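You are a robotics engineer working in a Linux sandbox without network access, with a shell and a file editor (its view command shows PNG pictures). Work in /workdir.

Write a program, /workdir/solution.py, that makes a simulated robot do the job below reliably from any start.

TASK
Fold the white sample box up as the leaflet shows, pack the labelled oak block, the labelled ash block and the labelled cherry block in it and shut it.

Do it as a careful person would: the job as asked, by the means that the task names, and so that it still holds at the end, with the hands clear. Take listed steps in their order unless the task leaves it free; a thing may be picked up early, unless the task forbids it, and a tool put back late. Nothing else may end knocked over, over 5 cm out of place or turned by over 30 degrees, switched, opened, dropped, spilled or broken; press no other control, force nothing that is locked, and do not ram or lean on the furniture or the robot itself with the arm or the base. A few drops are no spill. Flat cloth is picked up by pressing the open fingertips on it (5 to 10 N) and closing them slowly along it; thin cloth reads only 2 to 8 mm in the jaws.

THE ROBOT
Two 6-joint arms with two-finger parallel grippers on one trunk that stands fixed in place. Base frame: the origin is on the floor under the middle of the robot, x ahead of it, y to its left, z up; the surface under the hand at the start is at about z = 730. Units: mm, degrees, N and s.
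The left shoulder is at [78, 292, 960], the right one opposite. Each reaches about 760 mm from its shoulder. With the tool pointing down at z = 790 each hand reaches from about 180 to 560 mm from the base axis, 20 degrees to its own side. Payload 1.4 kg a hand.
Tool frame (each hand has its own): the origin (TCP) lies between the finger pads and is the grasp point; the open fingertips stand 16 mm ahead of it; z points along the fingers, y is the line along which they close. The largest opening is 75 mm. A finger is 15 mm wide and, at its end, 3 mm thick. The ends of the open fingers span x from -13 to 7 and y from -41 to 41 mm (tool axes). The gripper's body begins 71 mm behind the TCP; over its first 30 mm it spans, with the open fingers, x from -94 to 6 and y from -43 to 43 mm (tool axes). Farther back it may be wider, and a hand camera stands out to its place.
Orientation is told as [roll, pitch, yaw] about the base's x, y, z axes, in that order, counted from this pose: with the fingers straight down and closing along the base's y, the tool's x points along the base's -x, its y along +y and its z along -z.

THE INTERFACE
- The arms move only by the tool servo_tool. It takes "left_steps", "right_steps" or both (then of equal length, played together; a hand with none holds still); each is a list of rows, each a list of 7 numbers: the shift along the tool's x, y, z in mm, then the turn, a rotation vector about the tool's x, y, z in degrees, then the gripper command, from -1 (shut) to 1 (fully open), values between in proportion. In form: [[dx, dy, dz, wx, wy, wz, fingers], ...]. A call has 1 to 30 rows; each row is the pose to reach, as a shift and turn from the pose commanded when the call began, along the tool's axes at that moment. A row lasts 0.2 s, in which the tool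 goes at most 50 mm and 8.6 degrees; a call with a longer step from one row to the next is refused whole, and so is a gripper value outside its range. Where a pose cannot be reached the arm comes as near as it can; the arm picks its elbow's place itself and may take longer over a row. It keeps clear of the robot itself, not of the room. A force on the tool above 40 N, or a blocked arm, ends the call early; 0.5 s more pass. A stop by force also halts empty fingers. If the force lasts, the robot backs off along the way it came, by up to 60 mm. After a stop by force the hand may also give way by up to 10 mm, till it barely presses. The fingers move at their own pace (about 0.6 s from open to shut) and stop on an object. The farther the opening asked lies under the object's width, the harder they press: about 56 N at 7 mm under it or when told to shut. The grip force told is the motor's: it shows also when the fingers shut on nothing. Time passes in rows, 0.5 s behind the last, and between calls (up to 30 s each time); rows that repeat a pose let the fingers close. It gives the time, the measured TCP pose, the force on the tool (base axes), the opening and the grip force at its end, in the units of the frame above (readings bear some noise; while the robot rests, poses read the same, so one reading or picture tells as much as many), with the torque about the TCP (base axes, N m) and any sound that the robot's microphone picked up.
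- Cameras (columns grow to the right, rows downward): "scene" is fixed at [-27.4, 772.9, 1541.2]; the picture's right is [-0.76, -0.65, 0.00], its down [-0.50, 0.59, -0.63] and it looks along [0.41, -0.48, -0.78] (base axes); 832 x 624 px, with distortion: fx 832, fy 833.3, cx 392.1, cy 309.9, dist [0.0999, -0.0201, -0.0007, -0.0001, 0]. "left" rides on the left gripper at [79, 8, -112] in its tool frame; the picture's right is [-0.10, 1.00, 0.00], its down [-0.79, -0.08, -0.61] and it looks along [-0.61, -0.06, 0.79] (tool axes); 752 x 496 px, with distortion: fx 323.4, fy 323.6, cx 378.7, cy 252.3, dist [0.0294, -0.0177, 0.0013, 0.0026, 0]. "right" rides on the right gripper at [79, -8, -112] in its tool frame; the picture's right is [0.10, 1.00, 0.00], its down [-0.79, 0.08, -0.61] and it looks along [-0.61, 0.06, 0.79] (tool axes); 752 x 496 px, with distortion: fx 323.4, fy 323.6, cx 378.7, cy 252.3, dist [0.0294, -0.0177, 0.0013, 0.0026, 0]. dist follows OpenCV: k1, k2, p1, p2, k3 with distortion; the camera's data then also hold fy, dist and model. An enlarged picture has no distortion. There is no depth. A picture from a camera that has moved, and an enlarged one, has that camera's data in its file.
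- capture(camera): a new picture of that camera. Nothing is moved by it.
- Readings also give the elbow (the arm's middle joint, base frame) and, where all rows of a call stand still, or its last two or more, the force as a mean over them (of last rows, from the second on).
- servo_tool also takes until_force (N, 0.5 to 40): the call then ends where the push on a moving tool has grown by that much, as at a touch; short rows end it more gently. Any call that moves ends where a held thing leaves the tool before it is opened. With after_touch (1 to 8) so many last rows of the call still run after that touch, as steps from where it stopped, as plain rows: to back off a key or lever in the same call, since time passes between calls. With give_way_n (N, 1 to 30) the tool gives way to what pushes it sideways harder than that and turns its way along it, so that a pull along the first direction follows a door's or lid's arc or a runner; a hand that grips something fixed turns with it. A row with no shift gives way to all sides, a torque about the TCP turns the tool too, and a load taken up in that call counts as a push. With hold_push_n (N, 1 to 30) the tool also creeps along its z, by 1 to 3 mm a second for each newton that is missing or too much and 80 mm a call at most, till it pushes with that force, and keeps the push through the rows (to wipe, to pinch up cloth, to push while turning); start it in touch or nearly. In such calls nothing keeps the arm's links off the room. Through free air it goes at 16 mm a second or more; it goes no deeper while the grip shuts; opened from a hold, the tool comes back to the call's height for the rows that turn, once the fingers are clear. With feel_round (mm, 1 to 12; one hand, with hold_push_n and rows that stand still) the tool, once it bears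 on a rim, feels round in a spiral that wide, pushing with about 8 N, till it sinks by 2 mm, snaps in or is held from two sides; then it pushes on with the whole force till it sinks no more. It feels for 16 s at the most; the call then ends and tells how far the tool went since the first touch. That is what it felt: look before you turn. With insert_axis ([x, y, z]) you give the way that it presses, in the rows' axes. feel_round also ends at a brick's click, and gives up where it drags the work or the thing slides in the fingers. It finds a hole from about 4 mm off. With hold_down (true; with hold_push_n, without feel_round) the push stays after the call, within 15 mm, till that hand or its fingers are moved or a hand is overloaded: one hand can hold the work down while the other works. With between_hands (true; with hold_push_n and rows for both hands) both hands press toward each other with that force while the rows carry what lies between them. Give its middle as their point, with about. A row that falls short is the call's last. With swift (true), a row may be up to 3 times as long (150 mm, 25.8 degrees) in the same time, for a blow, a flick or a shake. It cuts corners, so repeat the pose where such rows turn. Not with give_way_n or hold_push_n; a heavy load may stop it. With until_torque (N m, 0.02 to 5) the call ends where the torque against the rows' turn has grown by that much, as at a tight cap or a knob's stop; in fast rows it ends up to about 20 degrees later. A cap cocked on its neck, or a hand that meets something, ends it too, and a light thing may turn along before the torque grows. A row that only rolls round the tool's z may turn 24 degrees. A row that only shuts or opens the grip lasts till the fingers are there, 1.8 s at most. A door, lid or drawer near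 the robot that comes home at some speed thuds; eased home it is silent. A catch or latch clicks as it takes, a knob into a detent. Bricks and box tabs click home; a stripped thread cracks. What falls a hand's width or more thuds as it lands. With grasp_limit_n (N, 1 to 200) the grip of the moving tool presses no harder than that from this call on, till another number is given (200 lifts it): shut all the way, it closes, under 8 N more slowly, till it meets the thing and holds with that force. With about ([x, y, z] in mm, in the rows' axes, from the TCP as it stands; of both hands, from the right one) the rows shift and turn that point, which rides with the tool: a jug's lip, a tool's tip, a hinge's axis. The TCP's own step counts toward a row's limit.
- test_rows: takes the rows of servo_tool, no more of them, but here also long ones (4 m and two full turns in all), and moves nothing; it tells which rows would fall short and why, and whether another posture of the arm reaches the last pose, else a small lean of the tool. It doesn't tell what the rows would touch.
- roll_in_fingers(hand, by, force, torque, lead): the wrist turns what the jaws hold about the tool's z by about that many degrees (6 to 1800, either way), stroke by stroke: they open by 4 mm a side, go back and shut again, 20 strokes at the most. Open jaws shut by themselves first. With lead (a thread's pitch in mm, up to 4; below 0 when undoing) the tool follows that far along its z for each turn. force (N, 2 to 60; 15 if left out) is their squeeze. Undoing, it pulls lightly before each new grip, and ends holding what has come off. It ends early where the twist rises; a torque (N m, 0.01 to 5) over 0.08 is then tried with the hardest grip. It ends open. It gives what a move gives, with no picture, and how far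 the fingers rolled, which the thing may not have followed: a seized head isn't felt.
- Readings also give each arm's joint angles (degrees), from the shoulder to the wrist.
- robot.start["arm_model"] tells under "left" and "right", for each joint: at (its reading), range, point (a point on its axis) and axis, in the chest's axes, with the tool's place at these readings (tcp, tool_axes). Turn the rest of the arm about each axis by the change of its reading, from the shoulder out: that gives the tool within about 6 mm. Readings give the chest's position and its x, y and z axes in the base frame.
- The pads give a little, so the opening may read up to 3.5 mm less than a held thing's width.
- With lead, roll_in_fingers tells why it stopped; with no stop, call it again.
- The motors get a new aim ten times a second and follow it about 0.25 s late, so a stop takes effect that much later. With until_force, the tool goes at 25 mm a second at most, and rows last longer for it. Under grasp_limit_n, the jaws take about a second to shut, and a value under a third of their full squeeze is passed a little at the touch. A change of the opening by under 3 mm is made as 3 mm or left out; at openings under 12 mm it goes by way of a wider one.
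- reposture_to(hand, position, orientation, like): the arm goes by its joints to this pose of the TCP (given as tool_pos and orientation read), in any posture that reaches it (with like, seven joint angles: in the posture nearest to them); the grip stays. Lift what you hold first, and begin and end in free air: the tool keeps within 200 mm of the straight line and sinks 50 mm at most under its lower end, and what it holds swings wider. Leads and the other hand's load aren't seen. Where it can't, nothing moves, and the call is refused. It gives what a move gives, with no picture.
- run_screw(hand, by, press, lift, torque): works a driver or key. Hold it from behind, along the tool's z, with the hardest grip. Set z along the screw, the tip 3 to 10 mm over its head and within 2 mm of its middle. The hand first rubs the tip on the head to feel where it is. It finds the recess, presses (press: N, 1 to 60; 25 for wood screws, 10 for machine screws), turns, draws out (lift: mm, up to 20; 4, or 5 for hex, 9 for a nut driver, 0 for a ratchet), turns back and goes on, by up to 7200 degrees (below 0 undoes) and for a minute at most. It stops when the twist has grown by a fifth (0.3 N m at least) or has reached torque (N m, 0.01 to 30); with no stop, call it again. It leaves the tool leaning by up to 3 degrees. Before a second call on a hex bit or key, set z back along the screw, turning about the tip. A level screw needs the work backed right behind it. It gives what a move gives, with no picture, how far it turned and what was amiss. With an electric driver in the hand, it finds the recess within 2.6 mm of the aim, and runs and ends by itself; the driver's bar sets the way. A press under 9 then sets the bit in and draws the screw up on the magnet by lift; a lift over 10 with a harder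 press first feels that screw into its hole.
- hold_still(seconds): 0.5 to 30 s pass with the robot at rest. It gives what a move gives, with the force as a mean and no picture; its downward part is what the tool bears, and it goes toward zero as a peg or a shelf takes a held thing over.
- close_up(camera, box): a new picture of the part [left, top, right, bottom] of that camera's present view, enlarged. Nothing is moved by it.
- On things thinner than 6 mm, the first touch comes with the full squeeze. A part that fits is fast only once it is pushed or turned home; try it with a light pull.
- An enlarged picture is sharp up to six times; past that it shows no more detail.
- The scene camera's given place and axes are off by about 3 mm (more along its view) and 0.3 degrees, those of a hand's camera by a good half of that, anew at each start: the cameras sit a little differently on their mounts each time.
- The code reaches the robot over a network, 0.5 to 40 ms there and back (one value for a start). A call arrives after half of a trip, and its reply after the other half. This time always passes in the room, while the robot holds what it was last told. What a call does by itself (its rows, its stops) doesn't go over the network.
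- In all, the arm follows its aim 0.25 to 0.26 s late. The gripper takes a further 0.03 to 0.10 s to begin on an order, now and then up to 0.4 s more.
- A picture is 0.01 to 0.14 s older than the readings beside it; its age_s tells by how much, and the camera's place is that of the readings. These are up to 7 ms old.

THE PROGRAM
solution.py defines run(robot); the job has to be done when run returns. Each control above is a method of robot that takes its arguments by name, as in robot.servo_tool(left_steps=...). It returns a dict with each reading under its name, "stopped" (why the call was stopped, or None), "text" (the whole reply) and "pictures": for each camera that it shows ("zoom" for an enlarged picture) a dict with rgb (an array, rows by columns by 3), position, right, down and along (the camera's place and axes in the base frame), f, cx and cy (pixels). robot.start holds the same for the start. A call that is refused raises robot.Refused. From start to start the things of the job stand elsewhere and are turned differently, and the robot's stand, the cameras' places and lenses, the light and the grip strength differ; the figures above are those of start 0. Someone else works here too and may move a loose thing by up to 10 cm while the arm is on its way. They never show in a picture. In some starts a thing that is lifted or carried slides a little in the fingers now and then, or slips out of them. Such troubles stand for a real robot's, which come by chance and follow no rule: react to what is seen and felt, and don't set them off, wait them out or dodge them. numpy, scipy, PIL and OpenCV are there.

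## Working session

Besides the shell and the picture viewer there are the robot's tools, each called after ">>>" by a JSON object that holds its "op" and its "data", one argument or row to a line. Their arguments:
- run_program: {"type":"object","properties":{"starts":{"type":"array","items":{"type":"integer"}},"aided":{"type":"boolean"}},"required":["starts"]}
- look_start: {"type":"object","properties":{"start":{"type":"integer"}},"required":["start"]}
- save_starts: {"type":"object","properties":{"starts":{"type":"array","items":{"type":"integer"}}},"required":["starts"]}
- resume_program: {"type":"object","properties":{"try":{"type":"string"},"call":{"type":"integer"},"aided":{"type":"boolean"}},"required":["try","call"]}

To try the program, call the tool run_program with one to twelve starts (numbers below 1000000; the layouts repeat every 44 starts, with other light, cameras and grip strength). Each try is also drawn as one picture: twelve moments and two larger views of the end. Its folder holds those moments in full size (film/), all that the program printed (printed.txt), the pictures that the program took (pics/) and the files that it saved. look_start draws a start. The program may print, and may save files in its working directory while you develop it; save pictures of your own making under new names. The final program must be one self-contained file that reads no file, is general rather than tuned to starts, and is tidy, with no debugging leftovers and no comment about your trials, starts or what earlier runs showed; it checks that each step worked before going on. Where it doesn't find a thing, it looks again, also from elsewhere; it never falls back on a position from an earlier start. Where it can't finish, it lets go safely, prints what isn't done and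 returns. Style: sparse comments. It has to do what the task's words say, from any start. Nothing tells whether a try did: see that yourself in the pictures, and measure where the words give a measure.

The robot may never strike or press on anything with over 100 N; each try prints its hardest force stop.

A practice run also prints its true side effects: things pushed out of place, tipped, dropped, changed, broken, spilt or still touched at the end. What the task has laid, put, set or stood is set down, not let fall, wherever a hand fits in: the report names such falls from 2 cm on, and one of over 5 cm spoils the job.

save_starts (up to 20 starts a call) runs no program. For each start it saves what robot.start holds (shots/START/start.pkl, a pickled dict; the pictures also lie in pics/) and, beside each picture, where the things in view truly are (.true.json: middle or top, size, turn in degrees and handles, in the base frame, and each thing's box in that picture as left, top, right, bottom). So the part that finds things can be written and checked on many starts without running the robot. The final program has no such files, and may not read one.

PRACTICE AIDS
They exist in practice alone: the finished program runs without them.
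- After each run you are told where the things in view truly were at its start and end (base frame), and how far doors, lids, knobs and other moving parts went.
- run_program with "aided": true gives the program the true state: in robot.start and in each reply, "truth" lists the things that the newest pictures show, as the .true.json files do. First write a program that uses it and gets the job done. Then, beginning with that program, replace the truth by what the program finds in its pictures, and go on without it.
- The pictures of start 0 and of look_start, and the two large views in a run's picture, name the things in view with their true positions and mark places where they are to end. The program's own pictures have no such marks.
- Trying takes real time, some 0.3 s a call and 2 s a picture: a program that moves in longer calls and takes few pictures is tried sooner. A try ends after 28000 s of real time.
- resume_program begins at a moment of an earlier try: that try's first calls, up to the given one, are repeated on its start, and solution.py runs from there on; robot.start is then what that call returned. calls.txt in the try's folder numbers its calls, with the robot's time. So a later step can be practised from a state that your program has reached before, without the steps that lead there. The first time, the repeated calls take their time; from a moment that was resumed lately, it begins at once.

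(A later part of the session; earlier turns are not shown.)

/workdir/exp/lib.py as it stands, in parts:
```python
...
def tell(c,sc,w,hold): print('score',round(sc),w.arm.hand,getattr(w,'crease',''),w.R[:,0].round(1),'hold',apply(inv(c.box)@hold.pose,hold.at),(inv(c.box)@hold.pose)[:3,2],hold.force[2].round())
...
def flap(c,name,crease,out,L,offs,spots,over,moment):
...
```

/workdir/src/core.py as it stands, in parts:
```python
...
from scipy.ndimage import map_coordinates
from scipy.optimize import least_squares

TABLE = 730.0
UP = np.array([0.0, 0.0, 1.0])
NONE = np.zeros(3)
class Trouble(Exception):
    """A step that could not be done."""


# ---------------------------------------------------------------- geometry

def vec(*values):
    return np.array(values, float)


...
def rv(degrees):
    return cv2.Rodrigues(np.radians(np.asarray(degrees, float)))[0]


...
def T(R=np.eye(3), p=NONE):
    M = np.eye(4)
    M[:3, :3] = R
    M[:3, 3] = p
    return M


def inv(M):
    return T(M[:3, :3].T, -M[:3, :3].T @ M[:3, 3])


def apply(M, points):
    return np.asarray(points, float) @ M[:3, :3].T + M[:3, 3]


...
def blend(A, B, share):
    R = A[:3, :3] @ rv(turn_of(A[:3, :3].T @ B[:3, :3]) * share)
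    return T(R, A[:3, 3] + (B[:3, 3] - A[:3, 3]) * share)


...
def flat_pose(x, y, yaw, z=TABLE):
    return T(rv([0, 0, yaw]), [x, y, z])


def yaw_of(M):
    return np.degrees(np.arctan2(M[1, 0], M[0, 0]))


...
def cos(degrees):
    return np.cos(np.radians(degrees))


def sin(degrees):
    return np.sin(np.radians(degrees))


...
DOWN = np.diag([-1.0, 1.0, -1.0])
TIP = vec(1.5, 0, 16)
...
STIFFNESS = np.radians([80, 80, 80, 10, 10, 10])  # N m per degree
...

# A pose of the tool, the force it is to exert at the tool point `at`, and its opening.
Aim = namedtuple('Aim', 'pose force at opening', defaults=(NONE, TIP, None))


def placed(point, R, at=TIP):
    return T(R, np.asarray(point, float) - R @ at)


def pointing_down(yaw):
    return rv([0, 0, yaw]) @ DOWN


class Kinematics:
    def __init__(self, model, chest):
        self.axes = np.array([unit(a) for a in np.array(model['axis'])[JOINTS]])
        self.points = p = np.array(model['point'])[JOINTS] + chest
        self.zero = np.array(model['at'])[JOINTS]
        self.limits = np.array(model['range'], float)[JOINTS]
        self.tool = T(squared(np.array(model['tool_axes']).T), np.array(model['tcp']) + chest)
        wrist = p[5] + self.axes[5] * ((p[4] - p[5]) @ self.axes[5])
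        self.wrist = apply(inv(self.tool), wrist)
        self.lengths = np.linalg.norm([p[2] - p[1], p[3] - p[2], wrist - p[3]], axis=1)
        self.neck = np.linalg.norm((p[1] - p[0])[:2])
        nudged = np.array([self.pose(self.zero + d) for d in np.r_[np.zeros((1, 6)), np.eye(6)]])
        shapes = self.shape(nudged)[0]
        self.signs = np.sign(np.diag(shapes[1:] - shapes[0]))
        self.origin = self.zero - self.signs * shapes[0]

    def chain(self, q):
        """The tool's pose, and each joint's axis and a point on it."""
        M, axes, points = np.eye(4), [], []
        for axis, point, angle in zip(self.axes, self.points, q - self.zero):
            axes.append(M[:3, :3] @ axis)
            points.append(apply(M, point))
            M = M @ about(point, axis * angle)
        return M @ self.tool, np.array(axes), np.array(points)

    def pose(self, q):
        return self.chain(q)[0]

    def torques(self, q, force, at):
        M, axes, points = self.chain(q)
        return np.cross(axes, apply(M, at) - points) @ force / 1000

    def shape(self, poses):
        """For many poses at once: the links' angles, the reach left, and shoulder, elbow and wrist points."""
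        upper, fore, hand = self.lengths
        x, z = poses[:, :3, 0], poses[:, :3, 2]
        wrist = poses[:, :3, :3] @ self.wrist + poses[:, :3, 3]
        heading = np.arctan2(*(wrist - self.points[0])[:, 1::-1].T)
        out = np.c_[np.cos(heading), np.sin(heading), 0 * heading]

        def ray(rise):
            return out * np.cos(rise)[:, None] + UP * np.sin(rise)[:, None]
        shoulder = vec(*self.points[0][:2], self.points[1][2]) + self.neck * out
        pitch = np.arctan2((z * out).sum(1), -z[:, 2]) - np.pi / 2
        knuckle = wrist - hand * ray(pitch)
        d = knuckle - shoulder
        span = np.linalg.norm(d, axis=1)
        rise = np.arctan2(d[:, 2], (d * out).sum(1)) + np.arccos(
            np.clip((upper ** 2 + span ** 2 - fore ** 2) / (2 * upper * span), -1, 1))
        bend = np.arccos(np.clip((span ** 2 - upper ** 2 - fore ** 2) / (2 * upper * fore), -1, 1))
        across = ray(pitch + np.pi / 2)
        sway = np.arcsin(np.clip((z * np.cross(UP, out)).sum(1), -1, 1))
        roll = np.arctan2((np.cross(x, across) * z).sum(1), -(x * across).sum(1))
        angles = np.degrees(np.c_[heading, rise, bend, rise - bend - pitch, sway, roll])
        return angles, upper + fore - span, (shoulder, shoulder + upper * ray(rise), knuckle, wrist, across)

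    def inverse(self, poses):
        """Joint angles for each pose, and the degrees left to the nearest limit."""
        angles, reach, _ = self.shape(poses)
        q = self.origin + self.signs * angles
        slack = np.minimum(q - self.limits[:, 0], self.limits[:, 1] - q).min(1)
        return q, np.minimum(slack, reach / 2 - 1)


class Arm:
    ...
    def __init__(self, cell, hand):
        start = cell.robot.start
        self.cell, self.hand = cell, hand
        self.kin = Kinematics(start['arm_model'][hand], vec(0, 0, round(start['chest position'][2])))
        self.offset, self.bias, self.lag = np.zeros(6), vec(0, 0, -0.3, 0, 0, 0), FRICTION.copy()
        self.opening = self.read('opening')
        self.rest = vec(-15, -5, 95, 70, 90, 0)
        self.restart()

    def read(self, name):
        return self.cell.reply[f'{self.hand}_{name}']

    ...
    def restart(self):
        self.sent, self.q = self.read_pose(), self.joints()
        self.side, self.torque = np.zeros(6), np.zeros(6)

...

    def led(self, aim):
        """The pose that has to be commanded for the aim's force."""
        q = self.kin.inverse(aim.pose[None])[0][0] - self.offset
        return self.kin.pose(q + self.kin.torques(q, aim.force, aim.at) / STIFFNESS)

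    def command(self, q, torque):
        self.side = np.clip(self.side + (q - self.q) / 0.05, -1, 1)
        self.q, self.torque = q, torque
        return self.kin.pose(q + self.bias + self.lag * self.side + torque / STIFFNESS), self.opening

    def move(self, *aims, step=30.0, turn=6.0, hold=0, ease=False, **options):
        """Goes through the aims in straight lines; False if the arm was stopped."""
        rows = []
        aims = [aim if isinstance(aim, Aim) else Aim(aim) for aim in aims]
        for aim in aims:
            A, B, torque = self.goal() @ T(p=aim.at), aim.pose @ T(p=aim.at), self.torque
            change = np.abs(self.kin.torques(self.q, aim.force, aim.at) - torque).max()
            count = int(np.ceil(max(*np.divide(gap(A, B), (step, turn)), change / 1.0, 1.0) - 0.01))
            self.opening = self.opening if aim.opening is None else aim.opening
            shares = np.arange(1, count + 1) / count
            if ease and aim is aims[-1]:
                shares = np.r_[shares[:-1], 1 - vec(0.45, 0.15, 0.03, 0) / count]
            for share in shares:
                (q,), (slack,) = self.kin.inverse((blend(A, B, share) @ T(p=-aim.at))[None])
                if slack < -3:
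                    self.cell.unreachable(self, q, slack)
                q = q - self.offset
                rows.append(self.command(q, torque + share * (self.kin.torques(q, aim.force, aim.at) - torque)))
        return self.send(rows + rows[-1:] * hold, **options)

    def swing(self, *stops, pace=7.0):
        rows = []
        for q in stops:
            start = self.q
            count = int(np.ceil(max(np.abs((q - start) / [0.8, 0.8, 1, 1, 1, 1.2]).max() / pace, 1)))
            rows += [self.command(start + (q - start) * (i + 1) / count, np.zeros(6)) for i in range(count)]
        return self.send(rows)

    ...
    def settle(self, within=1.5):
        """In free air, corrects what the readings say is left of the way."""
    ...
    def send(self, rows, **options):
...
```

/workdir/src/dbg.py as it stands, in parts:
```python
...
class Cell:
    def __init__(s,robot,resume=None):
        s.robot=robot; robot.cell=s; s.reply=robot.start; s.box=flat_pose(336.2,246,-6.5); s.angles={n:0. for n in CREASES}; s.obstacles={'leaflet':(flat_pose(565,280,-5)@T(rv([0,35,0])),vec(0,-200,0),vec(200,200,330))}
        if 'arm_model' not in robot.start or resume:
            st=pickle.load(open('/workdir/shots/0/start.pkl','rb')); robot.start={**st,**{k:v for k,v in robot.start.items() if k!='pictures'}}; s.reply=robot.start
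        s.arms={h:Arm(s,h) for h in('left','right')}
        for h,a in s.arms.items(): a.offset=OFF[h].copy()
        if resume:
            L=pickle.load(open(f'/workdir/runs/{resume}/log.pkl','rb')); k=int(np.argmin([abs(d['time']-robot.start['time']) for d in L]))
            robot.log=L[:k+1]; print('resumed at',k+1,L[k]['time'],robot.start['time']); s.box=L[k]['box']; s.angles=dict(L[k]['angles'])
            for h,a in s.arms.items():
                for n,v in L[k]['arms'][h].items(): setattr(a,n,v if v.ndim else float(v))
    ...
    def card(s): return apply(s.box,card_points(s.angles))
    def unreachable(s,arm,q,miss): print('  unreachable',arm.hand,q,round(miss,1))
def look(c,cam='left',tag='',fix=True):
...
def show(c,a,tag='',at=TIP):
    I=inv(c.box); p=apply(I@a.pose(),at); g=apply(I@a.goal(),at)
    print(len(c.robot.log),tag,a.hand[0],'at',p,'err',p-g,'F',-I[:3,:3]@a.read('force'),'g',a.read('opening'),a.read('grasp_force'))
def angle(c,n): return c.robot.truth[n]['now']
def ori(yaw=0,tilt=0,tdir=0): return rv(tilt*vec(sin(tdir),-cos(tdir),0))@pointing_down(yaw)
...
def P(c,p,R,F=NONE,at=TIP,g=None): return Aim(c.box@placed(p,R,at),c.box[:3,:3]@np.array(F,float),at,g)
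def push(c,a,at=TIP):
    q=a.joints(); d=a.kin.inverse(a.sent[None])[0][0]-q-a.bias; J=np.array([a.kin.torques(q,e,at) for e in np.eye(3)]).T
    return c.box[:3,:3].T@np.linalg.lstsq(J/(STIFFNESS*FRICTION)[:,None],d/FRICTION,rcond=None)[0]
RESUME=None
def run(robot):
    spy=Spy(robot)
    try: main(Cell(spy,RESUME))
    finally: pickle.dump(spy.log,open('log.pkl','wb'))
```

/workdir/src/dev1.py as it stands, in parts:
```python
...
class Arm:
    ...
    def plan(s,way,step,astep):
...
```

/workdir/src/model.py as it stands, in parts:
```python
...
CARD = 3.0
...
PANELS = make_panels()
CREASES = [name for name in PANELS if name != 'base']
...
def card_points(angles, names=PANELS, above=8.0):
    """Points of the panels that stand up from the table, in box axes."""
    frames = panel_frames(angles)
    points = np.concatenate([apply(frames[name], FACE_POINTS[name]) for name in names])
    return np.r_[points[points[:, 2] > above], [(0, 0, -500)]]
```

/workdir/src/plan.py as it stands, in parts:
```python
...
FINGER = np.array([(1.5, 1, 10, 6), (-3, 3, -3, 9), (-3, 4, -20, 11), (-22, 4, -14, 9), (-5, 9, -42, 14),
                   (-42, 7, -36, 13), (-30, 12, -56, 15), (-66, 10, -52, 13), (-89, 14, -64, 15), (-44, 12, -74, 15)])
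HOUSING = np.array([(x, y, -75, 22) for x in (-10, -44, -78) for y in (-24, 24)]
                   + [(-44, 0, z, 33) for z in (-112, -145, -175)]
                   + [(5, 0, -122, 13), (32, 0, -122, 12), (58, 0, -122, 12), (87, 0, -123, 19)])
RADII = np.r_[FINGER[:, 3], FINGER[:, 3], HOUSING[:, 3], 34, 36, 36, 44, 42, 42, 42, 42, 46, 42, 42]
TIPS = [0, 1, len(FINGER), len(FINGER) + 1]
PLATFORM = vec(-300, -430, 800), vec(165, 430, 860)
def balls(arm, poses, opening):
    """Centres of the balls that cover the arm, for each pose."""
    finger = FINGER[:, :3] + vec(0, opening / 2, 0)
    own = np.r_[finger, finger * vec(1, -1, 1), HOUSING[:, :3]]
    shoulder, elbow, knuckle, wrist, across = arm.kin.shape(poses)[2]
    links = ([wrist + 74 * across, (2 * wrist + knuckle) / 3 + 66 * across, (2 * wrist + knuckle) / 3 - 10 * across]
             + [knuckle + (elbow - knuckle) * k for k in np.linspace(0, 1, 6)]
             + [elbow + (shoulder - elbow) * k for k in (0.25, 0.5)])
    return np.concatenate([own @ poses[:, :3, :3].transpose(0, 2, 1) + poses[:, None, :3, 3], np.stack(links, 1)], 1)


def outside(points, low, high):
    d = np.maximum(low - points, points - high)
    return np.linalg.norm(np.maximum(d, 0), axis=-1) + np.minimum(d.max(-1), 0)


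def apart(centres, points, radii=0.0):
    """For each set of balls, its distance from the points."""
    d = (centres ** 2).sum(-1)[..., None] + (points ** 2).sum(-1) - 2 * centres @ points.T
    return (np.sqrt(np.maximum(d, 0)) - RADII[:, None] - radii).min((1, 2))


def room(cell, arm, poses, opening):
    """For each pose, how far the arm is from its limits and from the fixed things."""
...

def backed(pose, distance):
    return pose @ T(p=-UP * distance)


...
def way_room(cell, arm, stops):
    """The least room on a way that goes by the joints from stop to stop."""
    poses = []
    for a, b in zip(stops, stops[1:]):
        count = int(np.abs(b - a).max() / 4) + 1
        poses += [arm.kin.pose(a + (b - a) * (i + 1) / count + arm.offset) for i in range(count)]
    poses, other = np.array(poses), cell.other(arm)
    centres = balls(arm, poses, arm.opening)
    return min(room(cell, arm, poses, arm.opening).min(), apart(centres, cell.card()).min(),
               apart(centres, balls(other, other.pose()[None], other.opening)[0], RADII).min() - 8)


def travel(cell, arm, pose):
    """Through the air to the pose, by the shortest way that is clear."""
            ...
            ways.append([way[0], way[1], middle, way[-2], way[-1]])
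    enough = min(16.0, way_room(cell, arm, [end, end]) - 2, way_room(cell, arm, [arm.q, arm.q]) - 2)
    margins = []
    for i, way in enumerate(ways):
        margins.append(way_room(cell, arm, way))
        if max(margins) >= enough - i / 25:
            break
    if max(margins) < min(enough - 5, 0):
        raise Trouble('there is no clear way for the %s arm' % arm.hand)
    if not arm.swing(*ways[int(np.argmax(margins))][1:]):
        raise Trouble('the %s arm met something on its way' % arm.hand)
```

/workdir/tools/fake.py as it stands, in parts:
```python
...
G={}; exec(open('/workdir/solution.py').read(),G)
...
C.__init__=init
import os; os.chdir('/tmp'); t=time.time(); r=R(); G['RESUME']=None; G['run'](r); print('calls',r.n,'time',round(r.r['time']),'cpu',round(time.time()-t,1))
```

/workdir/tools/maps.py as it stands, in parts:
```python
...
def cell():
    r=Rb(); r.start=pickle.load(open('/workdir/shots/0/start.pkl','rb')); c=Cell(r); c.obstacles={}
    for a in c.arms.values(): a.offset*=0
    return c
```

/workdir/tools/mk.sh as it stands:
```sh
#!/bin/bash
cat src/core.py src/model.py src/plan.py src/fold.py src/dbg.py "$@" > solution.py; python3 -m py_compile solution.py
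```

View /workdir/view/a.jpg

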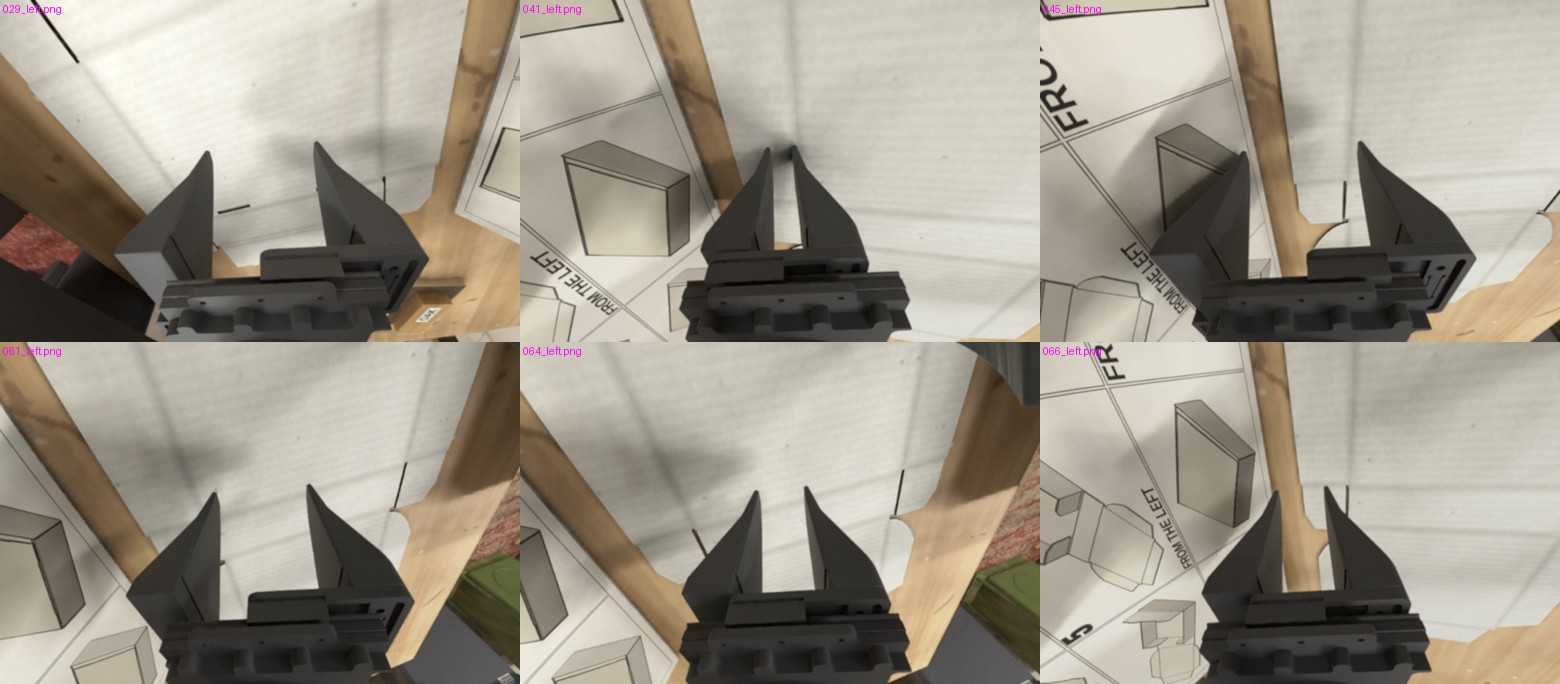

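```bash
cd /workdir
python3 - <<'EOF'
s=open('src/core.py').read()
a=s.index("# A pose of the tool, the force"); b=s.index("class Kinematics:")
s=s[:a]+'''# A pose of the tool, the force it is to exert at the tool point `at`, and its opening.
Aim = namedtuple('Aim', 'pose force at opening', defaults=(NONE, TIP, None))


def stacked(aims):
    return Aim(*(np.array(column, float) for column in zip(*aims)))


def moved(frame, aim):
    return aim._replace(pose=frame @ aim.pose, force=aim.force @ frame[:3, :3].T)


def lifted(aim, height):
    return aim._replace(pose=T(p=UP * height) @ aim.pose, force=NONE)


def pressing(aim, press, sideways=NONE):
    """The links' give swallows a share of a push along the tool, which is added here."""
    return aim._replace(force=sideways + press * (0.25 * abs(aim.pose[2, 2]) * aim.pose[:3, 2] - UP))


def placed(point, R, at=TIP):
    return T(R, np.asarray(point, float) - R @ at)


def leaning(heading, lean):
    """Fingers level with each other, pointing down and by `lean` toward the heading."""
    return rv([0, 0, heading]) @ rv([0, -lean, 0]) @ DOWN


def sole(lean):
    return vec(1.5 + 5.5 * np.clip(lean / 5, -1, 1), 0, 16)


'''+s[b:]
a=s.index("    def chain(self, q):"); b=s.index("    def shape(self")
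s=s[:a]+'''    def chain(self, q):
        """The tool's pose, and each joint's axis and a point on it; q may hold many postures."""
        M, axes, points = np.broadcast_to(np.eye(4), q.shape[:-1] + (4, 4)), [], []
        for axis, point, angle in zip(self.axes, self.points, (q - self.zero).T):
            axes.append(M[..., :3, :3] @ axis)
            points.append(M[..., :3, :3] @ point + M[..., :3, 3])
            K = np.zeros((4, 4))
            K[:3] = np.c_[np.cross(np.eye(3), axis), np.cross(point, axis)]
            M = M @ (np.eye(4) + np.multiply.outer(sin(angle), K) + np.multiply.outer(1 - cos(angle), K @ K))
        return M @ self.tool, np.stack(axes, -2), np.stack(points, -2)

    def pose(self, q):
        return self.chain(q)[0]

    def torques(self, q, force, at):
        M, axes, points = self.chain(q)
        point = (M[..., :3, :3] @ at[..., None])[..., 0] + M[..., :3, 3]
        return (np.cross(axes, point[..., None, :] - points) * force[..., None, :]).sum(-1) / 1000

'''+s[b:]
s=s.replace("        nudged = np.array([self.pose(self.zero + d) for d in np.r_[np.zeros((1, 6)), np.eye(6)]])\n        shapes = self.shape(nudged)[0]","        shapes = self.shape(self.pose(self.zero + np.eye(7, 6, -1)))[0]")
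a=s.index("    def led(self"); b=s.index("    def command(self")
s=s[:a]+s[b:]
s=s.replace('''"""Goes through the aims in straight lines; False if the arm was stopped."""''','''"""Goes through the aims in straight lines."""''')
s=s.replace('''                if slack < -3:
                    self.cell.unreachable(self, q, slack)
''','''                if slack < -4:
                    self.q, self.side, self.torque = before
                    raise Trouble('a pose is out of the %s arm\\'s reach' % self.hand)
''').replace("        rows = []\n        aims = [aim if","        rows, before = [], (self.q, self.side, self.torque)\n        aims = [aim if")
s=s.replace('''                self.restart()
                return False
        return True
''','''                self.restart()
                self.adrift = True
                raise Trouble('the %s arm was stopped' % self.hand)
''').replace("return self.send(","self.send(").replace("        self.opening = self.read('opening')\n","        self.opening, self.adrift = self.read('opening'), False\n")
s+='''
    def anchor(self):
        """In free air after a stop: commands a known pose, from which the rows count again."""
        R = self.sent[:3, :3] @ DOWN
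        angles = np.degrees([np.arctan2(R[2, 1], R[2, 2]), -np.arcsin(R[2, 0]), np.arctan2(R[1, 0], R[0, 0])])
        self.cell.reply = self.cell.robot.reposture_to(hand=self.hand, position=self.sent[:3, 3].tolist(),
                                                       orientation=angles.tolist(), like=list(self.read('joint angles')))
        self.adrift = False
'''
open('src/core.py','w').write(s)

s=open('src/plan.py').read()
s=s.replace('''    finger = FINGER[:, :3] + vec(0, opening / 2, 0)
    own = np.r_[finger, finger * vec(1, -1, 1), HOUSING[:, :3]]
''','''    own = HAND + np.multiply.outer(opening, SPREAD)
''')
s=s.replace("RADII = np.r_","""HAND = np.r_[FINGER, FINGER * vec(1, -1, 1, 1), HOUSING][:, :3]
SPREAD = np.outer(np.repeat([0.5, -0.5, 0], [len(FINGER), len(FINGER), len(HOUSING)]), [0, 1, 0])
RADII = np.r_""")
s=s.replace('''    d = (centres ** 2).sum(-1)[..., None] + (points ** 2).sum(-1) - 2 * centres @ points.T
    return (np.sqrt(np.maximum(d, 0)) - RADII[:, None] - radii).min((1, 2))
''','''    return (cdist(centres.reshape(-1, 3), points) - radii).min(1).reshape(len(centres), -1).__sub__(RADII).min(1)
'''.replace("(cdist(centres.reshape(-1, 3), points) - radii).min(1).reshape(len(centres), -1).__sub__(RADII).min(1)","((cdist(centres.reshape(-1, 3), points) - radii).min(1).reshape(len(centres), -1) - RADII).min(1)"))
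s=s.replace('''def backed(''','''def loaded(cell, arm, aims):
    """Room for the stacked aims and for the poses commanded to exert their forces, and how far those lead."""
    q = arm.kin.inverse(aims.pose)[0] - arm.offset
    led = arm.kin.pose(q + arm.kin.torques(q, aims.force, aims.at) / STIFFNESS)
    centres = balls(arm, led, aims.opening)
    margin = np.min([room(cell, arm, aims.pose, aims.opening), 4 * arm.kin.inverse(led)[1] + 4,
                     (outside(centres, *PLATFORM) - RADII).min(1)], 0)
    return margin, centres, np.linalg.norm(led[:, :3, 3] - aims.pose[:, :3, 3], axis=1)


def backed(''')
s=s.replace('''    poses = []
    for a, b in zip(stops, stops[1:]):
        count = int(np.abs(b - a).max() / 4) + 1
        poses += [arm.kin.pose(a + (b - a) * (i + 1) / count + arm.offset) for i in range(count)]
    poses, other = np.array(poses), cell.other(arm)
''','''    q = np.concatenate([np.linspace(a, b, int(np.abs(b - a).max() / 3) + 2)[1:] for a, b in zip(stops, stops[1:])])
    poses, other = arm.kin.pose(q + arm.offset), cell.other(arm)
''')
s=s.replace('''    if not arm.swing(*ways[int(np.argmax(margins))][1:]):
        raise Trouble('the %s arm met something on its way' % arm.hand)
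''','''    arm.swing(*ways[int(np.argmax(margins))][1:])


def park(cell, arm):
    if np.abs(arm.q - arm.rest).max() > 3:
        travel(cell, arm, arm.kin.pose(arm.rest + arm.offset))


def bring(cell, arm, aim):
    """To the aim, with the other arm sent to rest if it is in the way."""
    arm.opening = aim.opening
    other = cell.other(arm)
    if apart(balls(arm, aim.pose[None], aim.opening), balls(other, other.pose()[None], other.opening)[0], RADII) < 20:
        park(cell, other)
    try:
        travel(cell, arm, aim.pose)
    except NoWay:
        park(cell, other)
        travel(cell, arm, aim.pose)
''').replace("raise Trouble('there is no clear way","raise NoWay('there is no clear way")
open('src/plan.py','w').write(s)
s=open('src/core.py').read()
s=s.replace('''    """A step that could not be done."""
''','''    """A step that could not be done."""


class NoWay(Trouble):
    """No clear way was found."""
''').replace("from scipy.optimize import least_squares\n","from scipy.optimize import least_squares\nfrom scipy.spatial.distance import cdist\n")
open('src/core.py','w').write(s)
EOF
cat > src/place.py <<'EOF'

# ---------------------------------------------------------------- placing and holding the box

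Choice = namedtuple('Choice', 'score work hold')
HOLD_WIDTH, LONGEST_LEAD = 30.0, 118.0


class Work:
    """One way for one hand to do a job on the box. Its aims are in box axes."""
    cost = 0.0

    def __init__(self, cell, arm):
        self.cell, self.arm = cell, arm

    def go(self, *aims, **options):
        self.arm.move(*[moved(self.cell.box, aim) for aim in aims], **options)

    def come(self, aim):
        bring(self.cell, self.arm, moved(self.cell.box, aim))

    def stand(self, aim, press, sideways=NONE):
        self.go(lifted(aim, 8), step=15, ease=True)
        self.arm.settle()
        self.go(lifted(aim, 0), *(pressing(aim, n) for n in (2, 4, 8) if n < press), pressing(aim, press, sideways), step=3)

    def step_off(self, aim, height):
        self.go(pressing(aim, 3), lifted(aim, 4), lifted(aim, height), step=15)

    def where(self, at):
        return apply(inv(self.cell.box) @ self.arm.pose(), at)


def footholds(spots, opening, leans=(-15, 0, 15, 25, 35, 42)):
    return [Aim(placed((*spot, CARD), leaning(heading, lean), sole(lean)), NONE, sole(lean), opening)
            for spot in spots for heading in range(-180, 180, 15) for lean in leans]


def capped(margin):
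    return np.minimum(margin, 25) + 0.05 * margin


class Job:
    """The ways of doing one job, with the spots on which the other hand may hold the box meanwhile."""

    def __init__(self, cell, works, moving=(), sweep=(), spots=(), press=18.0):
        self.cell, self.works, self.press = cell, works, press
        self.outlines = {arm: stacked([aim for work in works if work.arm is arm for aim in work.outline()])
                         for arm in {work.arm for work in works}}
        self.still = card_points(cell.angles, [name for name in PANELS if name not in moving])
        self.swept = np.concatenate([self.still] + [card_points({**cell.angles, **angles}, moving) for angles in sweep])
        self.holds = footholds(spots, HOLD_WIDTH)
        if self.holds:
            self.stack = stacked([pressing(hold, 1.0) for hold in self.holds])

    def rate_works(self, box):
        rated = []
        for arm, outline in self.outlines.items():
            works = [work for work in self.works if work.arm is arm]
            aims = moved(box, outline)
            margin, led, _ = loaded(self.cell, arm, aims)
            centres = balls(arm, aims.pose, aims.opening)
            margin = margin.reshape(len(works), -1).min(1)
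            for work, m, own, ahead in zip(works, margin, np.split(centres, len(works)), np.split(led, len(works))):
                if m > 0:
                    m = min(m, 3 * apart(own, apply(box, self.still)).min() + 10)
                rated.append((capped(m) - work.cost, work, own))
        return sorted(rated, key=lambda item: -item[0])

    def rate_holds(self, box, arm):
        aims = moved(box, self.stack._replace(force=self.stack.force * self.press))
        near = np.flatnonzero(arm.kin.inverse(aims.pose)[1] > 0)
        aims = Aim(*(column[near] for column in aims))
        press = self.press * np.minimum(1, LONGEST_LEAD / loaded(self.cell, arm, aims)[2])
        margin, led, _ = loaded(self.cell, arm, aims._replace(force=aims.force * press[:, None] / self.press))
        cost = 5 * np.arccos(-aims.pose[:, 2, 2].clip(-1, 1)) + 0.5 * (self.press - press)
        good = np.flatnonzero(margin > 0)
        centres = balls(arm, aims.pose[good], HOLD_WIDTH)
        return near[good], margin[good], cost[good], press[good], centres, led[good]

    def rate(self, box, enough=-99.0):
        best, holds = Choice(enough, None, None), {}
        for score, work, own in self.rate_works(box)[:16]:
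            if score <= best.score:
                break
            if not self.holds:
                return Choice(score, work, None)
            other = self.cell.other(work.arm)
            if other not in holds:
                holds[other] = self.rate_holds(box, other)
            index, margin, cost, press, centres, led = holds[other]
            if not len(index):
                continue
            points, radii = own.reshape(-1, 3), np.tile(RADII, len(own))
            margin = np.minimum(margin, apart(centres, points, radii) - 8)
            for i in np.argsort(cost - capped(margin))[:60]:
                if min(score, capped(margin[i]) - cost[i]) <= best.score:
                    break
                m = min(margin[i], 2 * apart(centres[i:i + 1], apply(box, self.swept))[0],
                        apart(led[i:i + 1], points, radii)[0] - 4)
                if min(score, capped(m) - cost[i]) > best.score:
                    best = Choice(min(score, capped(m) - cost[i]), work, self.holds[index[i]]._replace(force=-UP * press[i]))
        return best


def fits(cell, box, points):
    """By how much the box at that place clears the leaflet and the board, and stays on the table."""
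    points = apply(box, points)
    margins = [outside(apply(inv(frame), points), low, high).min() for frame, low, high in cell.obstacles.values()]
    return min(margins + [apply(box, (0, 50, 0))[0] - cell.table_edge - 50])


def better_place(cell, job, least):
    """The nearest place for the box where the job has room to spare."""
    points = card_points(cell.angles, above=-9)[:-1:3]
    here = vec(*cell.box[:2, 3], yaw_of(cell.box))
    grid = np.array([(x, y, yaw) for x in range(330, 520, 15) for y in range(0, 300, 25) for yaw in range(-36, 37, 9)], float)
    grid = grid[np.argsort(np.linalg.norm((grid - here) * (1, 0.6, 2.2), axis=1))]
    best, tried = (least, None), []
    for place in grid:
        box = flat_pose(*place)
        margin = fits(cell, box, points)
        if margin < 12 or any(np.abs((place - p) / (16, 26, 10)).max() < 1 and s < -25 for p, s in tried):
            continue
        if min(fits(cell, blend(cell.box, box, share), points) for share in (0.33, 0.67)) < min(6, fits(cell, cell.box, points) - 3):
            continue
        score = job.rate(box).score
        tried.append((place, score))
        score = min(score, 1.3 * margin)
        if score > best[0]:
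            best = (score, box)
        if best[1] is not None and best[0] > 21 - len(tried) / 12 or len(tried) > 200:
            break
    print('   searched', len(tried), round(best[0]), best[1] is not None and (best[1][:2, 3], round(yaw_of(best[1]))))  #D
    return best[1]


def drag(cell, goal):
    """Slides the box to the goal under two fingertips."""
    holds, press = footholds([(0, 0), (0, 40), (0, -30)], 70, (0, 15, 25, 35)), 8.0
    stack, card = stacked([pressing(hold, press) for hold in holds]), card_points(cell.angles)
    options = []
    for arm in cell.arms.values():
        margin = np.min([loaded(cell, arm, moved(box, stack))[0] for box in (cell.box, goal)], 0)
        for i in np.argsort(-capped(margin) - 20 * np.abs(stack.pose[:, 2, 2]))[:40]:
            clear = apart(balls(arm, cell.box @ stack.pose[i:i + 1], 70), apply(cell.box, card))[0]
            options.append((capped(min(margin[i], 2 * clear)) + 20 * abs(stack.pose[i, 2, 2]) - 20, arm, holds[i]))
    score, arm, hold = max(options, key=lambda option: option[0])
    if score < -3:
        raise Trouble('the box is out of reach')
    hand = Work(cell, arm)
    park(cell, cell.other(arm))
    hand.come(lifted(hold, 30))
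    hand.stand(hold, press)
    start = cell.box
    way = goal[:3, 3] - start[:3, 3]
    cell.box = blend(start, goal, 1.12)
    hand.go(pressing(hold, press, 0.35 * press * way / max(np.linalg.norm(way), 6) @ cell.box[:3, :3]), step=12, turn=3, hold=1)
    hand.step_off(hold, 60)
    cell.box = goal
    return arm


def arrange(cell, job, least=8.0):
    """How to do the job; the box is slid elsewhere first if the arms have too little room."""
    for _ in range(4):
        choice = job.rate(cell.box)
        if choice.score >= least:
            break
        goal = better_place(cell, job, choice.score + 3)
        if goal is None:
            break
        cell.check(drag(cell, goal))
    else:
        choice = job.rate(cell.box)
    if choice.score < -4:
        raise Trouble('the arms have no room at the box')
    tell(cell, choice)  #D
    return choice
EOF
cat > src/fold.py <<'EOF'

# ---------------------------------------------------------------- folding

class Flap(Work):
    """Jaws across a crease whose flap lies on the table, the outer pad on the flap."""

    def __init__(self, cell, arm, crease, out, length, shift, flip, lean):
        super().__init__(cell, arm)
        self.out, self.length, self.lean, self.radius = vec(*out, 0), length, lean, length - 13
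        self.axis = np.cross(UP, self.out)
        self.crease = vec(*crease, 0) + shift * self.axis
        self.R = leaning(np.degrees(np.arctan2(out[1], out[0])) + 90 * flip, lean)
        self.outer = np.sign(self.out @ self.R[:, 1])
        self.cost = abs(lean) / 3 + abs(shift) / 25

    def aim(self, reach, height, tilt, width, push=0.0, lift=0.0, finger=1):
        """The outer (or inner) fingertip `reach` beyond the crease, the tool leaning outward by `tilt`."""
        at = sole(self.lean) + vec(0, finger * self.outer * width / 2, 0)
        pose = placed(self.crease + self.out * reach + UP * height, rv(self.axis * tilt) @ self.R, at)
        return Aim(pose, UP * lift - self.out * push, at, width)

    def tip(self, finger=1):
        p = self.where(sole(self.lean) + vec(0, finger * self.outer * self.arm.read('opening') / 2, 0)) - self.crease
        return p @ self.out, p[2]


class Pinch(Flap):
    """Squeezes the flap's edge against the inner finger's foothold and tips it up, so that it stays ajar."""
    PRESS, SQUEEZE = 19.0, 13.0

    def straddle(self, inset, tilt, width, press=0.0, opening=None):
        aim = self.aim(-inset, CARD, -tilt, width, finger=-1)
        return pressing(aim._replace(opening=width if opening is None else opening), press)

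    def outline(self):
        inset = 68 - self.length
        return [self.straddle(inset, -4, 75, self.PRESS), self.straddle(inset, 14, 68, self.PRESS),
                lifted(self.straddle(inset, 0, 75), 30)]

    def run(self, level):
        L, press, inset = self.length, self.PRESS, 68 - self.length
        self.come(self.outline()[-1])
        self.stand(self.straddle(inset, level, 75), press)
        self.go(self.straddle(inset, level, 69, press, 0), hold=4, grasp_limit_n=self.SQUEEZE)
        width, tilt = self.arm.read('opening'), level
        print('   shut', width, self.arm.read('grasp_force'), np.round(self.tip(), 1), np.round(self.tip(-1), 1))  #D
        caught = width > L + 11 and self.arm.read('grasp_force') > 5
        if caught:
            inset, aims = width - L, []
            for tilt in np.arange(-3, 14, 2):
                width = inset * cos(tilt + 3) + np.sqrt(L ** 2 - (inset * sin(tilt + 3)) ** 2)
                aims.append(self.straddle(inset, tilt, width, press, 0))
            self.go(*aims)
            print('   top', self.arm.read('opening'), self.arm.read('grasp_force'), np.round(self.tip(), 1)); look(self.cell, self.arm.hand, fix=False)  #D
        self.go(self.straddle(inset, tilt, width, 12, 0), lifted(self.straddle(inset, tilt, width, 0, 0), 2))
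        self.go(lifted(self.straddle(inset + 4, tilt, 75), 6), lifted(self.straddle(inset - 4, 0, 75), 30))
        return caught


class Hook(Flap):
    """Hooks a flap that stands ajar and bends it far enough for it to spring back upright."""
    PUSH = 6.0

    def behind(self, angle, moment=0.0):
        r = self.radius
        return self.aim(r * cos(angle) + 1.5 * sin(angle), 1.5 + r * sin(angle) - 1.5 * cos(angle), 5, 30,
                        moment / r * sin(angle), moment / r * cos(angle))

    def outline(self):
        L = self.length
        return [self.aim(L + 9, 30, 6, 60), self.aim(L + 9, 0, 6, 60, 0, -4), self.behind(90), self.behind(150)]

    def run(self, ajar, over, moment):
        L, push = self.length, self.PUSH
        self.stand(self.aim(L + 9, 0, 6, 60), 4)
        self.go(*(self.aim(reach, 0, 6, 60, force, -2) for reach, force in ((L + 9, 0), (L, 2), (L, push))), step=4)
        print('   edge', np.round(self.tip(), 1))  #D
        aims = []
        for a in np.linspace(0, 1, 8)[1:] ** 1.5 * (55 - ajar) + ajar:
            below = L * sin(ajar) + (a - ajar) * 0.1
            aims.append(self.aim(L * cos(a) + 1.5 * sin(a), L * sin(a) - below, 6, 60, min(push, 1.2 * moment / L / sin(a))))
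        self.go(*aims)
        print('   55', np.round(self.tip(), 1), pushes(self.cell, self.arm, aims[-1].at)); look(self.cell, self.arm.hand, fix=False)  #D
        last, angle = 55, 0
        for goal in (100, over, over):
            if self.tip()[0] < -L or last == 55 and self.tip()[0] < 0:
                break
            self.go(*[self.behind(a, moment) for a in np.linspace(last, goal, 6)[1:]])
            reach, height = self.tip()
            angle, last = np.degrees(np.arctan2(height - 1.5, reach)) + 2.5, goal
            print('   at', goal, round(angle), round(np.hypot(reach, height)), round(moment), pushes(self.cell, self.arm, self.behind(goal).at)); look(self.cell, self.arm.hand, fix=False)  #D
            if goal == over and angle > over - 5:
                break
            moment += np.clip(np.radians(goal - angle) * self.radius ** 2 * (0.15 + 0.5 * cos(angle) ** 2), -50, 80)
        self.go(*[self.behind(a, m) for a, m in zip(np.linspace(last, min(last, 80), 5)[1:], moment * vec(0.5, 0.2, 0, 0))],
                self.aim(22, self.radius, 5, 30))
        self.go(self.aim(22, 75, 5, 30), step=15)


class Ear(Work):
    """Shut fingertips push an ear round the end of its side wall."""
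    RADIUS, PUSH = 44.0, 1.1

    def __init__(self, cell, arm, side, end, heading):
        super().__init__(cell, arm)
        self.side, self.end, self.R = side, end, leaning(heading, 0)

    def aim(self, angle, push=0.0):
        radial = vec(-self.side * sin(angle), self.end * cos(angle), 0)
        ahead = vec(-self.side * cos(angle), -self.end * sin(angle), 0)
        half = 14 * abs(ahead @ self.R[:, 0]) + 5 * abs(ahead @ self.R[:, 1]) + 1.5
        point = vec(96.5 * self.side, 83.2 * self.end, 41) + self.RADIUS * radial - half * ahead
        at = vec(-7, 0, -3)
        return Aim(placed(point, self.R, at), ahead * push, at, 0.0)

    def outline(self):
        return [lifted(self.aim(-25), 45)] + [self.aim(a) for a in (-25, 45, 100, 155)]

    def run(self, over):
        self.go(self.aim(-25), step=15)
        self.go(*[self.aim(a, self.PUSH * (a > 0)) for a in np.linspace(-10, over, 14)], hold=1)
        show(self.cell, self.arm, 'ear', self.aim(0).at); look(self.cell, self.arm.hand, fix=False)  #D
        self.go(*[self.aim(a) for a in np.linspace(over, 70, 6)[1:]], lifted(self.aim(70), 45), step=15)


BASE_SPOTS = [(u, v) for u in (-25, 0, 25) for v in (-45, 0, 45)]
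LID_SPOTS = [(u, v) for u in (-35, 0, 35) for v in (160, 200)]
# name: the crease's middle, the way out, the flap's width, the room along it, the crease's moment (N mm), footholds
FLAPS = {'side+': ((96.5, 0), (1, 0), 47.0, 60, 190, BASE_SPOTS),
         'side-': ((-96.5, 0), (-1, 0), 47.0, 60, 190, BASE_SPOTS),
         'wing+': ((92.2, 230), (1, 0), 39.5, 30, 170, LID_SPOTS),
         'wing-': ((-92.2, 230), (-1, 0), 39.5, 30, 170, LID_SPOTS),
         'tuck': ((0, 297.2), (0, 1), 39.1, 50, 200, LID_SPOTS)}


def family(name):
    return [name] + [kin for child in CREASES if PANELS[child][0] == name for kin in family(child)]


def with_hold(cell, choice, sideways, action):
    """Runs the action while the other hand holds the box down."""
    holder = Work(cell, cell.other(choice.work.arm))
    choice.work.come(choice.work.outline()[0])
    holder.arm.opening = choice.hold.opening
    travel(cell, holder.arm, cell.box @ lifted(choice.hold, 25).pose)
    holder.stand(choice.hold, -choice.hold.force[2], sideways)
    action()
    holder.step_off(choice.hold, 30)


def fold_flap(cell, name, over):
    crease, out, length, span, moment, spots = FLAPS[name]

    def ways(kind, leans):
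        return [kind(cell, arm, crease, out, length, shift, flip, lean) for arm in cell.arms.values()
                for shift in np.linspace(-span, span, 5) for flip in (1, -1) for lean in leans]
    hooking = Job(cell, ways(Hook, (0, -10, 10)), family(name), [{name: a} for a in (60, 100, 150)], spots)
    for attempt in range(5):
        if cell.angles[name] > 70:
            return
        if cell.angles[name] < 3.5:
            pinching = Job(cell, ways(Pinch, (0,)), family(name))
            pinch = arrange(cell, Both(pinching, hooking)).work
            pinch.run(-5 - attempt)
            cell.check(pinch.arm)
        if cell.angles[name] >= 3.5:
            choice = arrange(cell, hooking, 3.0)
            with_hold(cell, choice, 2.5 * vec(*out, 0), lambda: choice.work.run(cell.angles[name], over, moment))
            cell.check(choice.work.arm)


class Both:
    """A job that is to be done where the next one has room too."""

    def __init__(self, first, second):
        self.first, self.second = first, second

    def rate(self, box):
        choice = self.first.rate(box)
        return choice if choice.score < -10 else choice._replace(score=min(choice.score, self.second.rate(box).score))


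def fold_ear(cell, side, end, over=160):
    name = ('front' if end < 0 else 'back') + ' ear' + ('+' if side > 0 else '-')
    works = [Ear(cell, arm, side, end, heading) for arm in cell.arms.values() for heading in range(-180, 180, 20)]
    job = Job(cell, works, [name, name[:0] + 'side' + name[-1]], [{name: a} for a in (0, 60, 100, 150)],
              [(0, 0), (-60, -165), (0, -165), (60, -165), (0, 180)], 10.0)
    choice = arrange(cell, job)
    with_hold(cell, choice, NONE, lambda: choice.work.run(over))
    cell.check(choice.work.arm)
EOF
sed -i 's#src/plan.py src/fold.py#src/plan.py src/place.py src/fold.py#' tools/mk.sh
python3 - <<'EOF'
s=open('/workdir/src/dbg.py').read()
s=s.replace("s.obstacles={'leaflet':(flat_pose(565,280,-5)@T(rv([0,35,0])),vec(0,-200,0),vec(200,200,330))}","s.table_edge=150; s.obstacles={'leaflet':(flat_pose(555,285,-4)@T(rv([0,38,0])),vec(0,-200,-20),vec(200,200,330)),'board':(flat_pose(441,-117,71),vec(-70,-125,-9),vec(70,125,30))}")
s=s.replace("    def unreachable(s,arm,q,miss): print('  unreachable',arm.hand,q,round(miss,1))","    def check(s,a): look(s,a.hand)")
s=s.replace("def push(c","def pushes(c")
a=s.index("def angle(c,n)"); b=s.index("def pushes(")
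s=s[:a]+"""def tell(c,ch):
    w,h=ch.work,ch.hold; print('score',round(ch.score),type(w).__name__,w.arm.hand,getattr(w,'crease',''),w.R[:,0].round(1),*(('hold',apply(h.pose,h.at),h.pose[:3,2],h.force[2].round()) if h else ()))
"""+s[b:]
s=s.replace("    try: main(Cell(spy,RESUME))\n","    c=Cell(spy,RESUME)\n    try: main(c)\n    except Trouble as e: print('TROUBLE',e); look(c,'scene')\n")
open('/workdir/src/dbg.py','w').write(s)
s=open('/workdir/tools/fake.py').read()
s=s.replace("import os;","""def wrap_(cls,f):
    r=G[cls].run
    def run(w,*a): x=r(w,*a); f(w); return x
    G[cls].run=run
def nm(w): return [n for n,f in G['FLAPS'].items() if np.allclose(f[1],w.out[:2]) and abs(f[2]-w.length)<.01][0]
wrap_('Pinch',lambda w:w.cell.angles.update({nm(w):6.})); wrap_('Hook',lambda w:w.cell.angles.update({nm(w):85.}))
wrap_('Ear',lambda w:w.cell.angles.update({('front' if w.end<0 else 'back')+' ear'+('+' if w.side>0 else '-'):88.}))
import os;""")
open('/workdir/tools/fake.py','w').write(s)
EOF
cat > exp/e12.py <<'EOF'
def main(c):
    fold_flap(c,'side+',155); fold_flap(c,'side-',155)
    for side,end in ((1,1),(-1,1),(1,-1),(-1,-1)): fold_ear(c,side,end)
    for a in c.arms.values(): park(c,a)
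    look(c,((0,0,20),170))
EOF
tools/mk.sh exp/e12.py && python3 tools/fake.py 2>&1| grep -v "err\|^[0-9]* *$\|^   [a5et]"
```

```text
score 24 Pinch left [96.5  0.   0. ] [-0. -1.  0.]
   shut 0.0 0.1 [13.4  0. ] [13.4  0. ]
score 24 Hook left [96.5 60.   0. ] [-0. -1.  0.] hold [-25. -45.   3.] [ 0.   0.4 -0.9] -18.0
   searched 52 18 (array([405., 250.]), 0)
score 18 Pinch left [-96.5 -60.    0. ] [0. 1. 0.]
   shut 0.0 0.1 [13.4  0. ] [13.4  0. ]
score 21 Hook left [-96.5  30.    0. ] [-0.  -1.   0.2] hold [ 25. -45.   3.] [ 0.2  0.6 -0.7] -13.0
score 27 Ear left  [-0.2 -1.   0. ] hold [ -60. -165.    3.] [ 0.  0. -1.] -10.0
score 27 Ear left  [-0.2 -1.   0. ] hold [ -60. -165.    3.] [ 0.  0. -1.] -10.0
score 22 Ear left  [-0.2 -1.   0. ] hold [ -60. -165.    3.] [ 0.3  0.5 -0.8] -10.0
score 20 Ear left  [-0.5 -0.9  0. ] hold [  60. -165.    3.] [ 0.   0.6 -0.8] -10.0
calls 81 time 198 cpu 5.2
```

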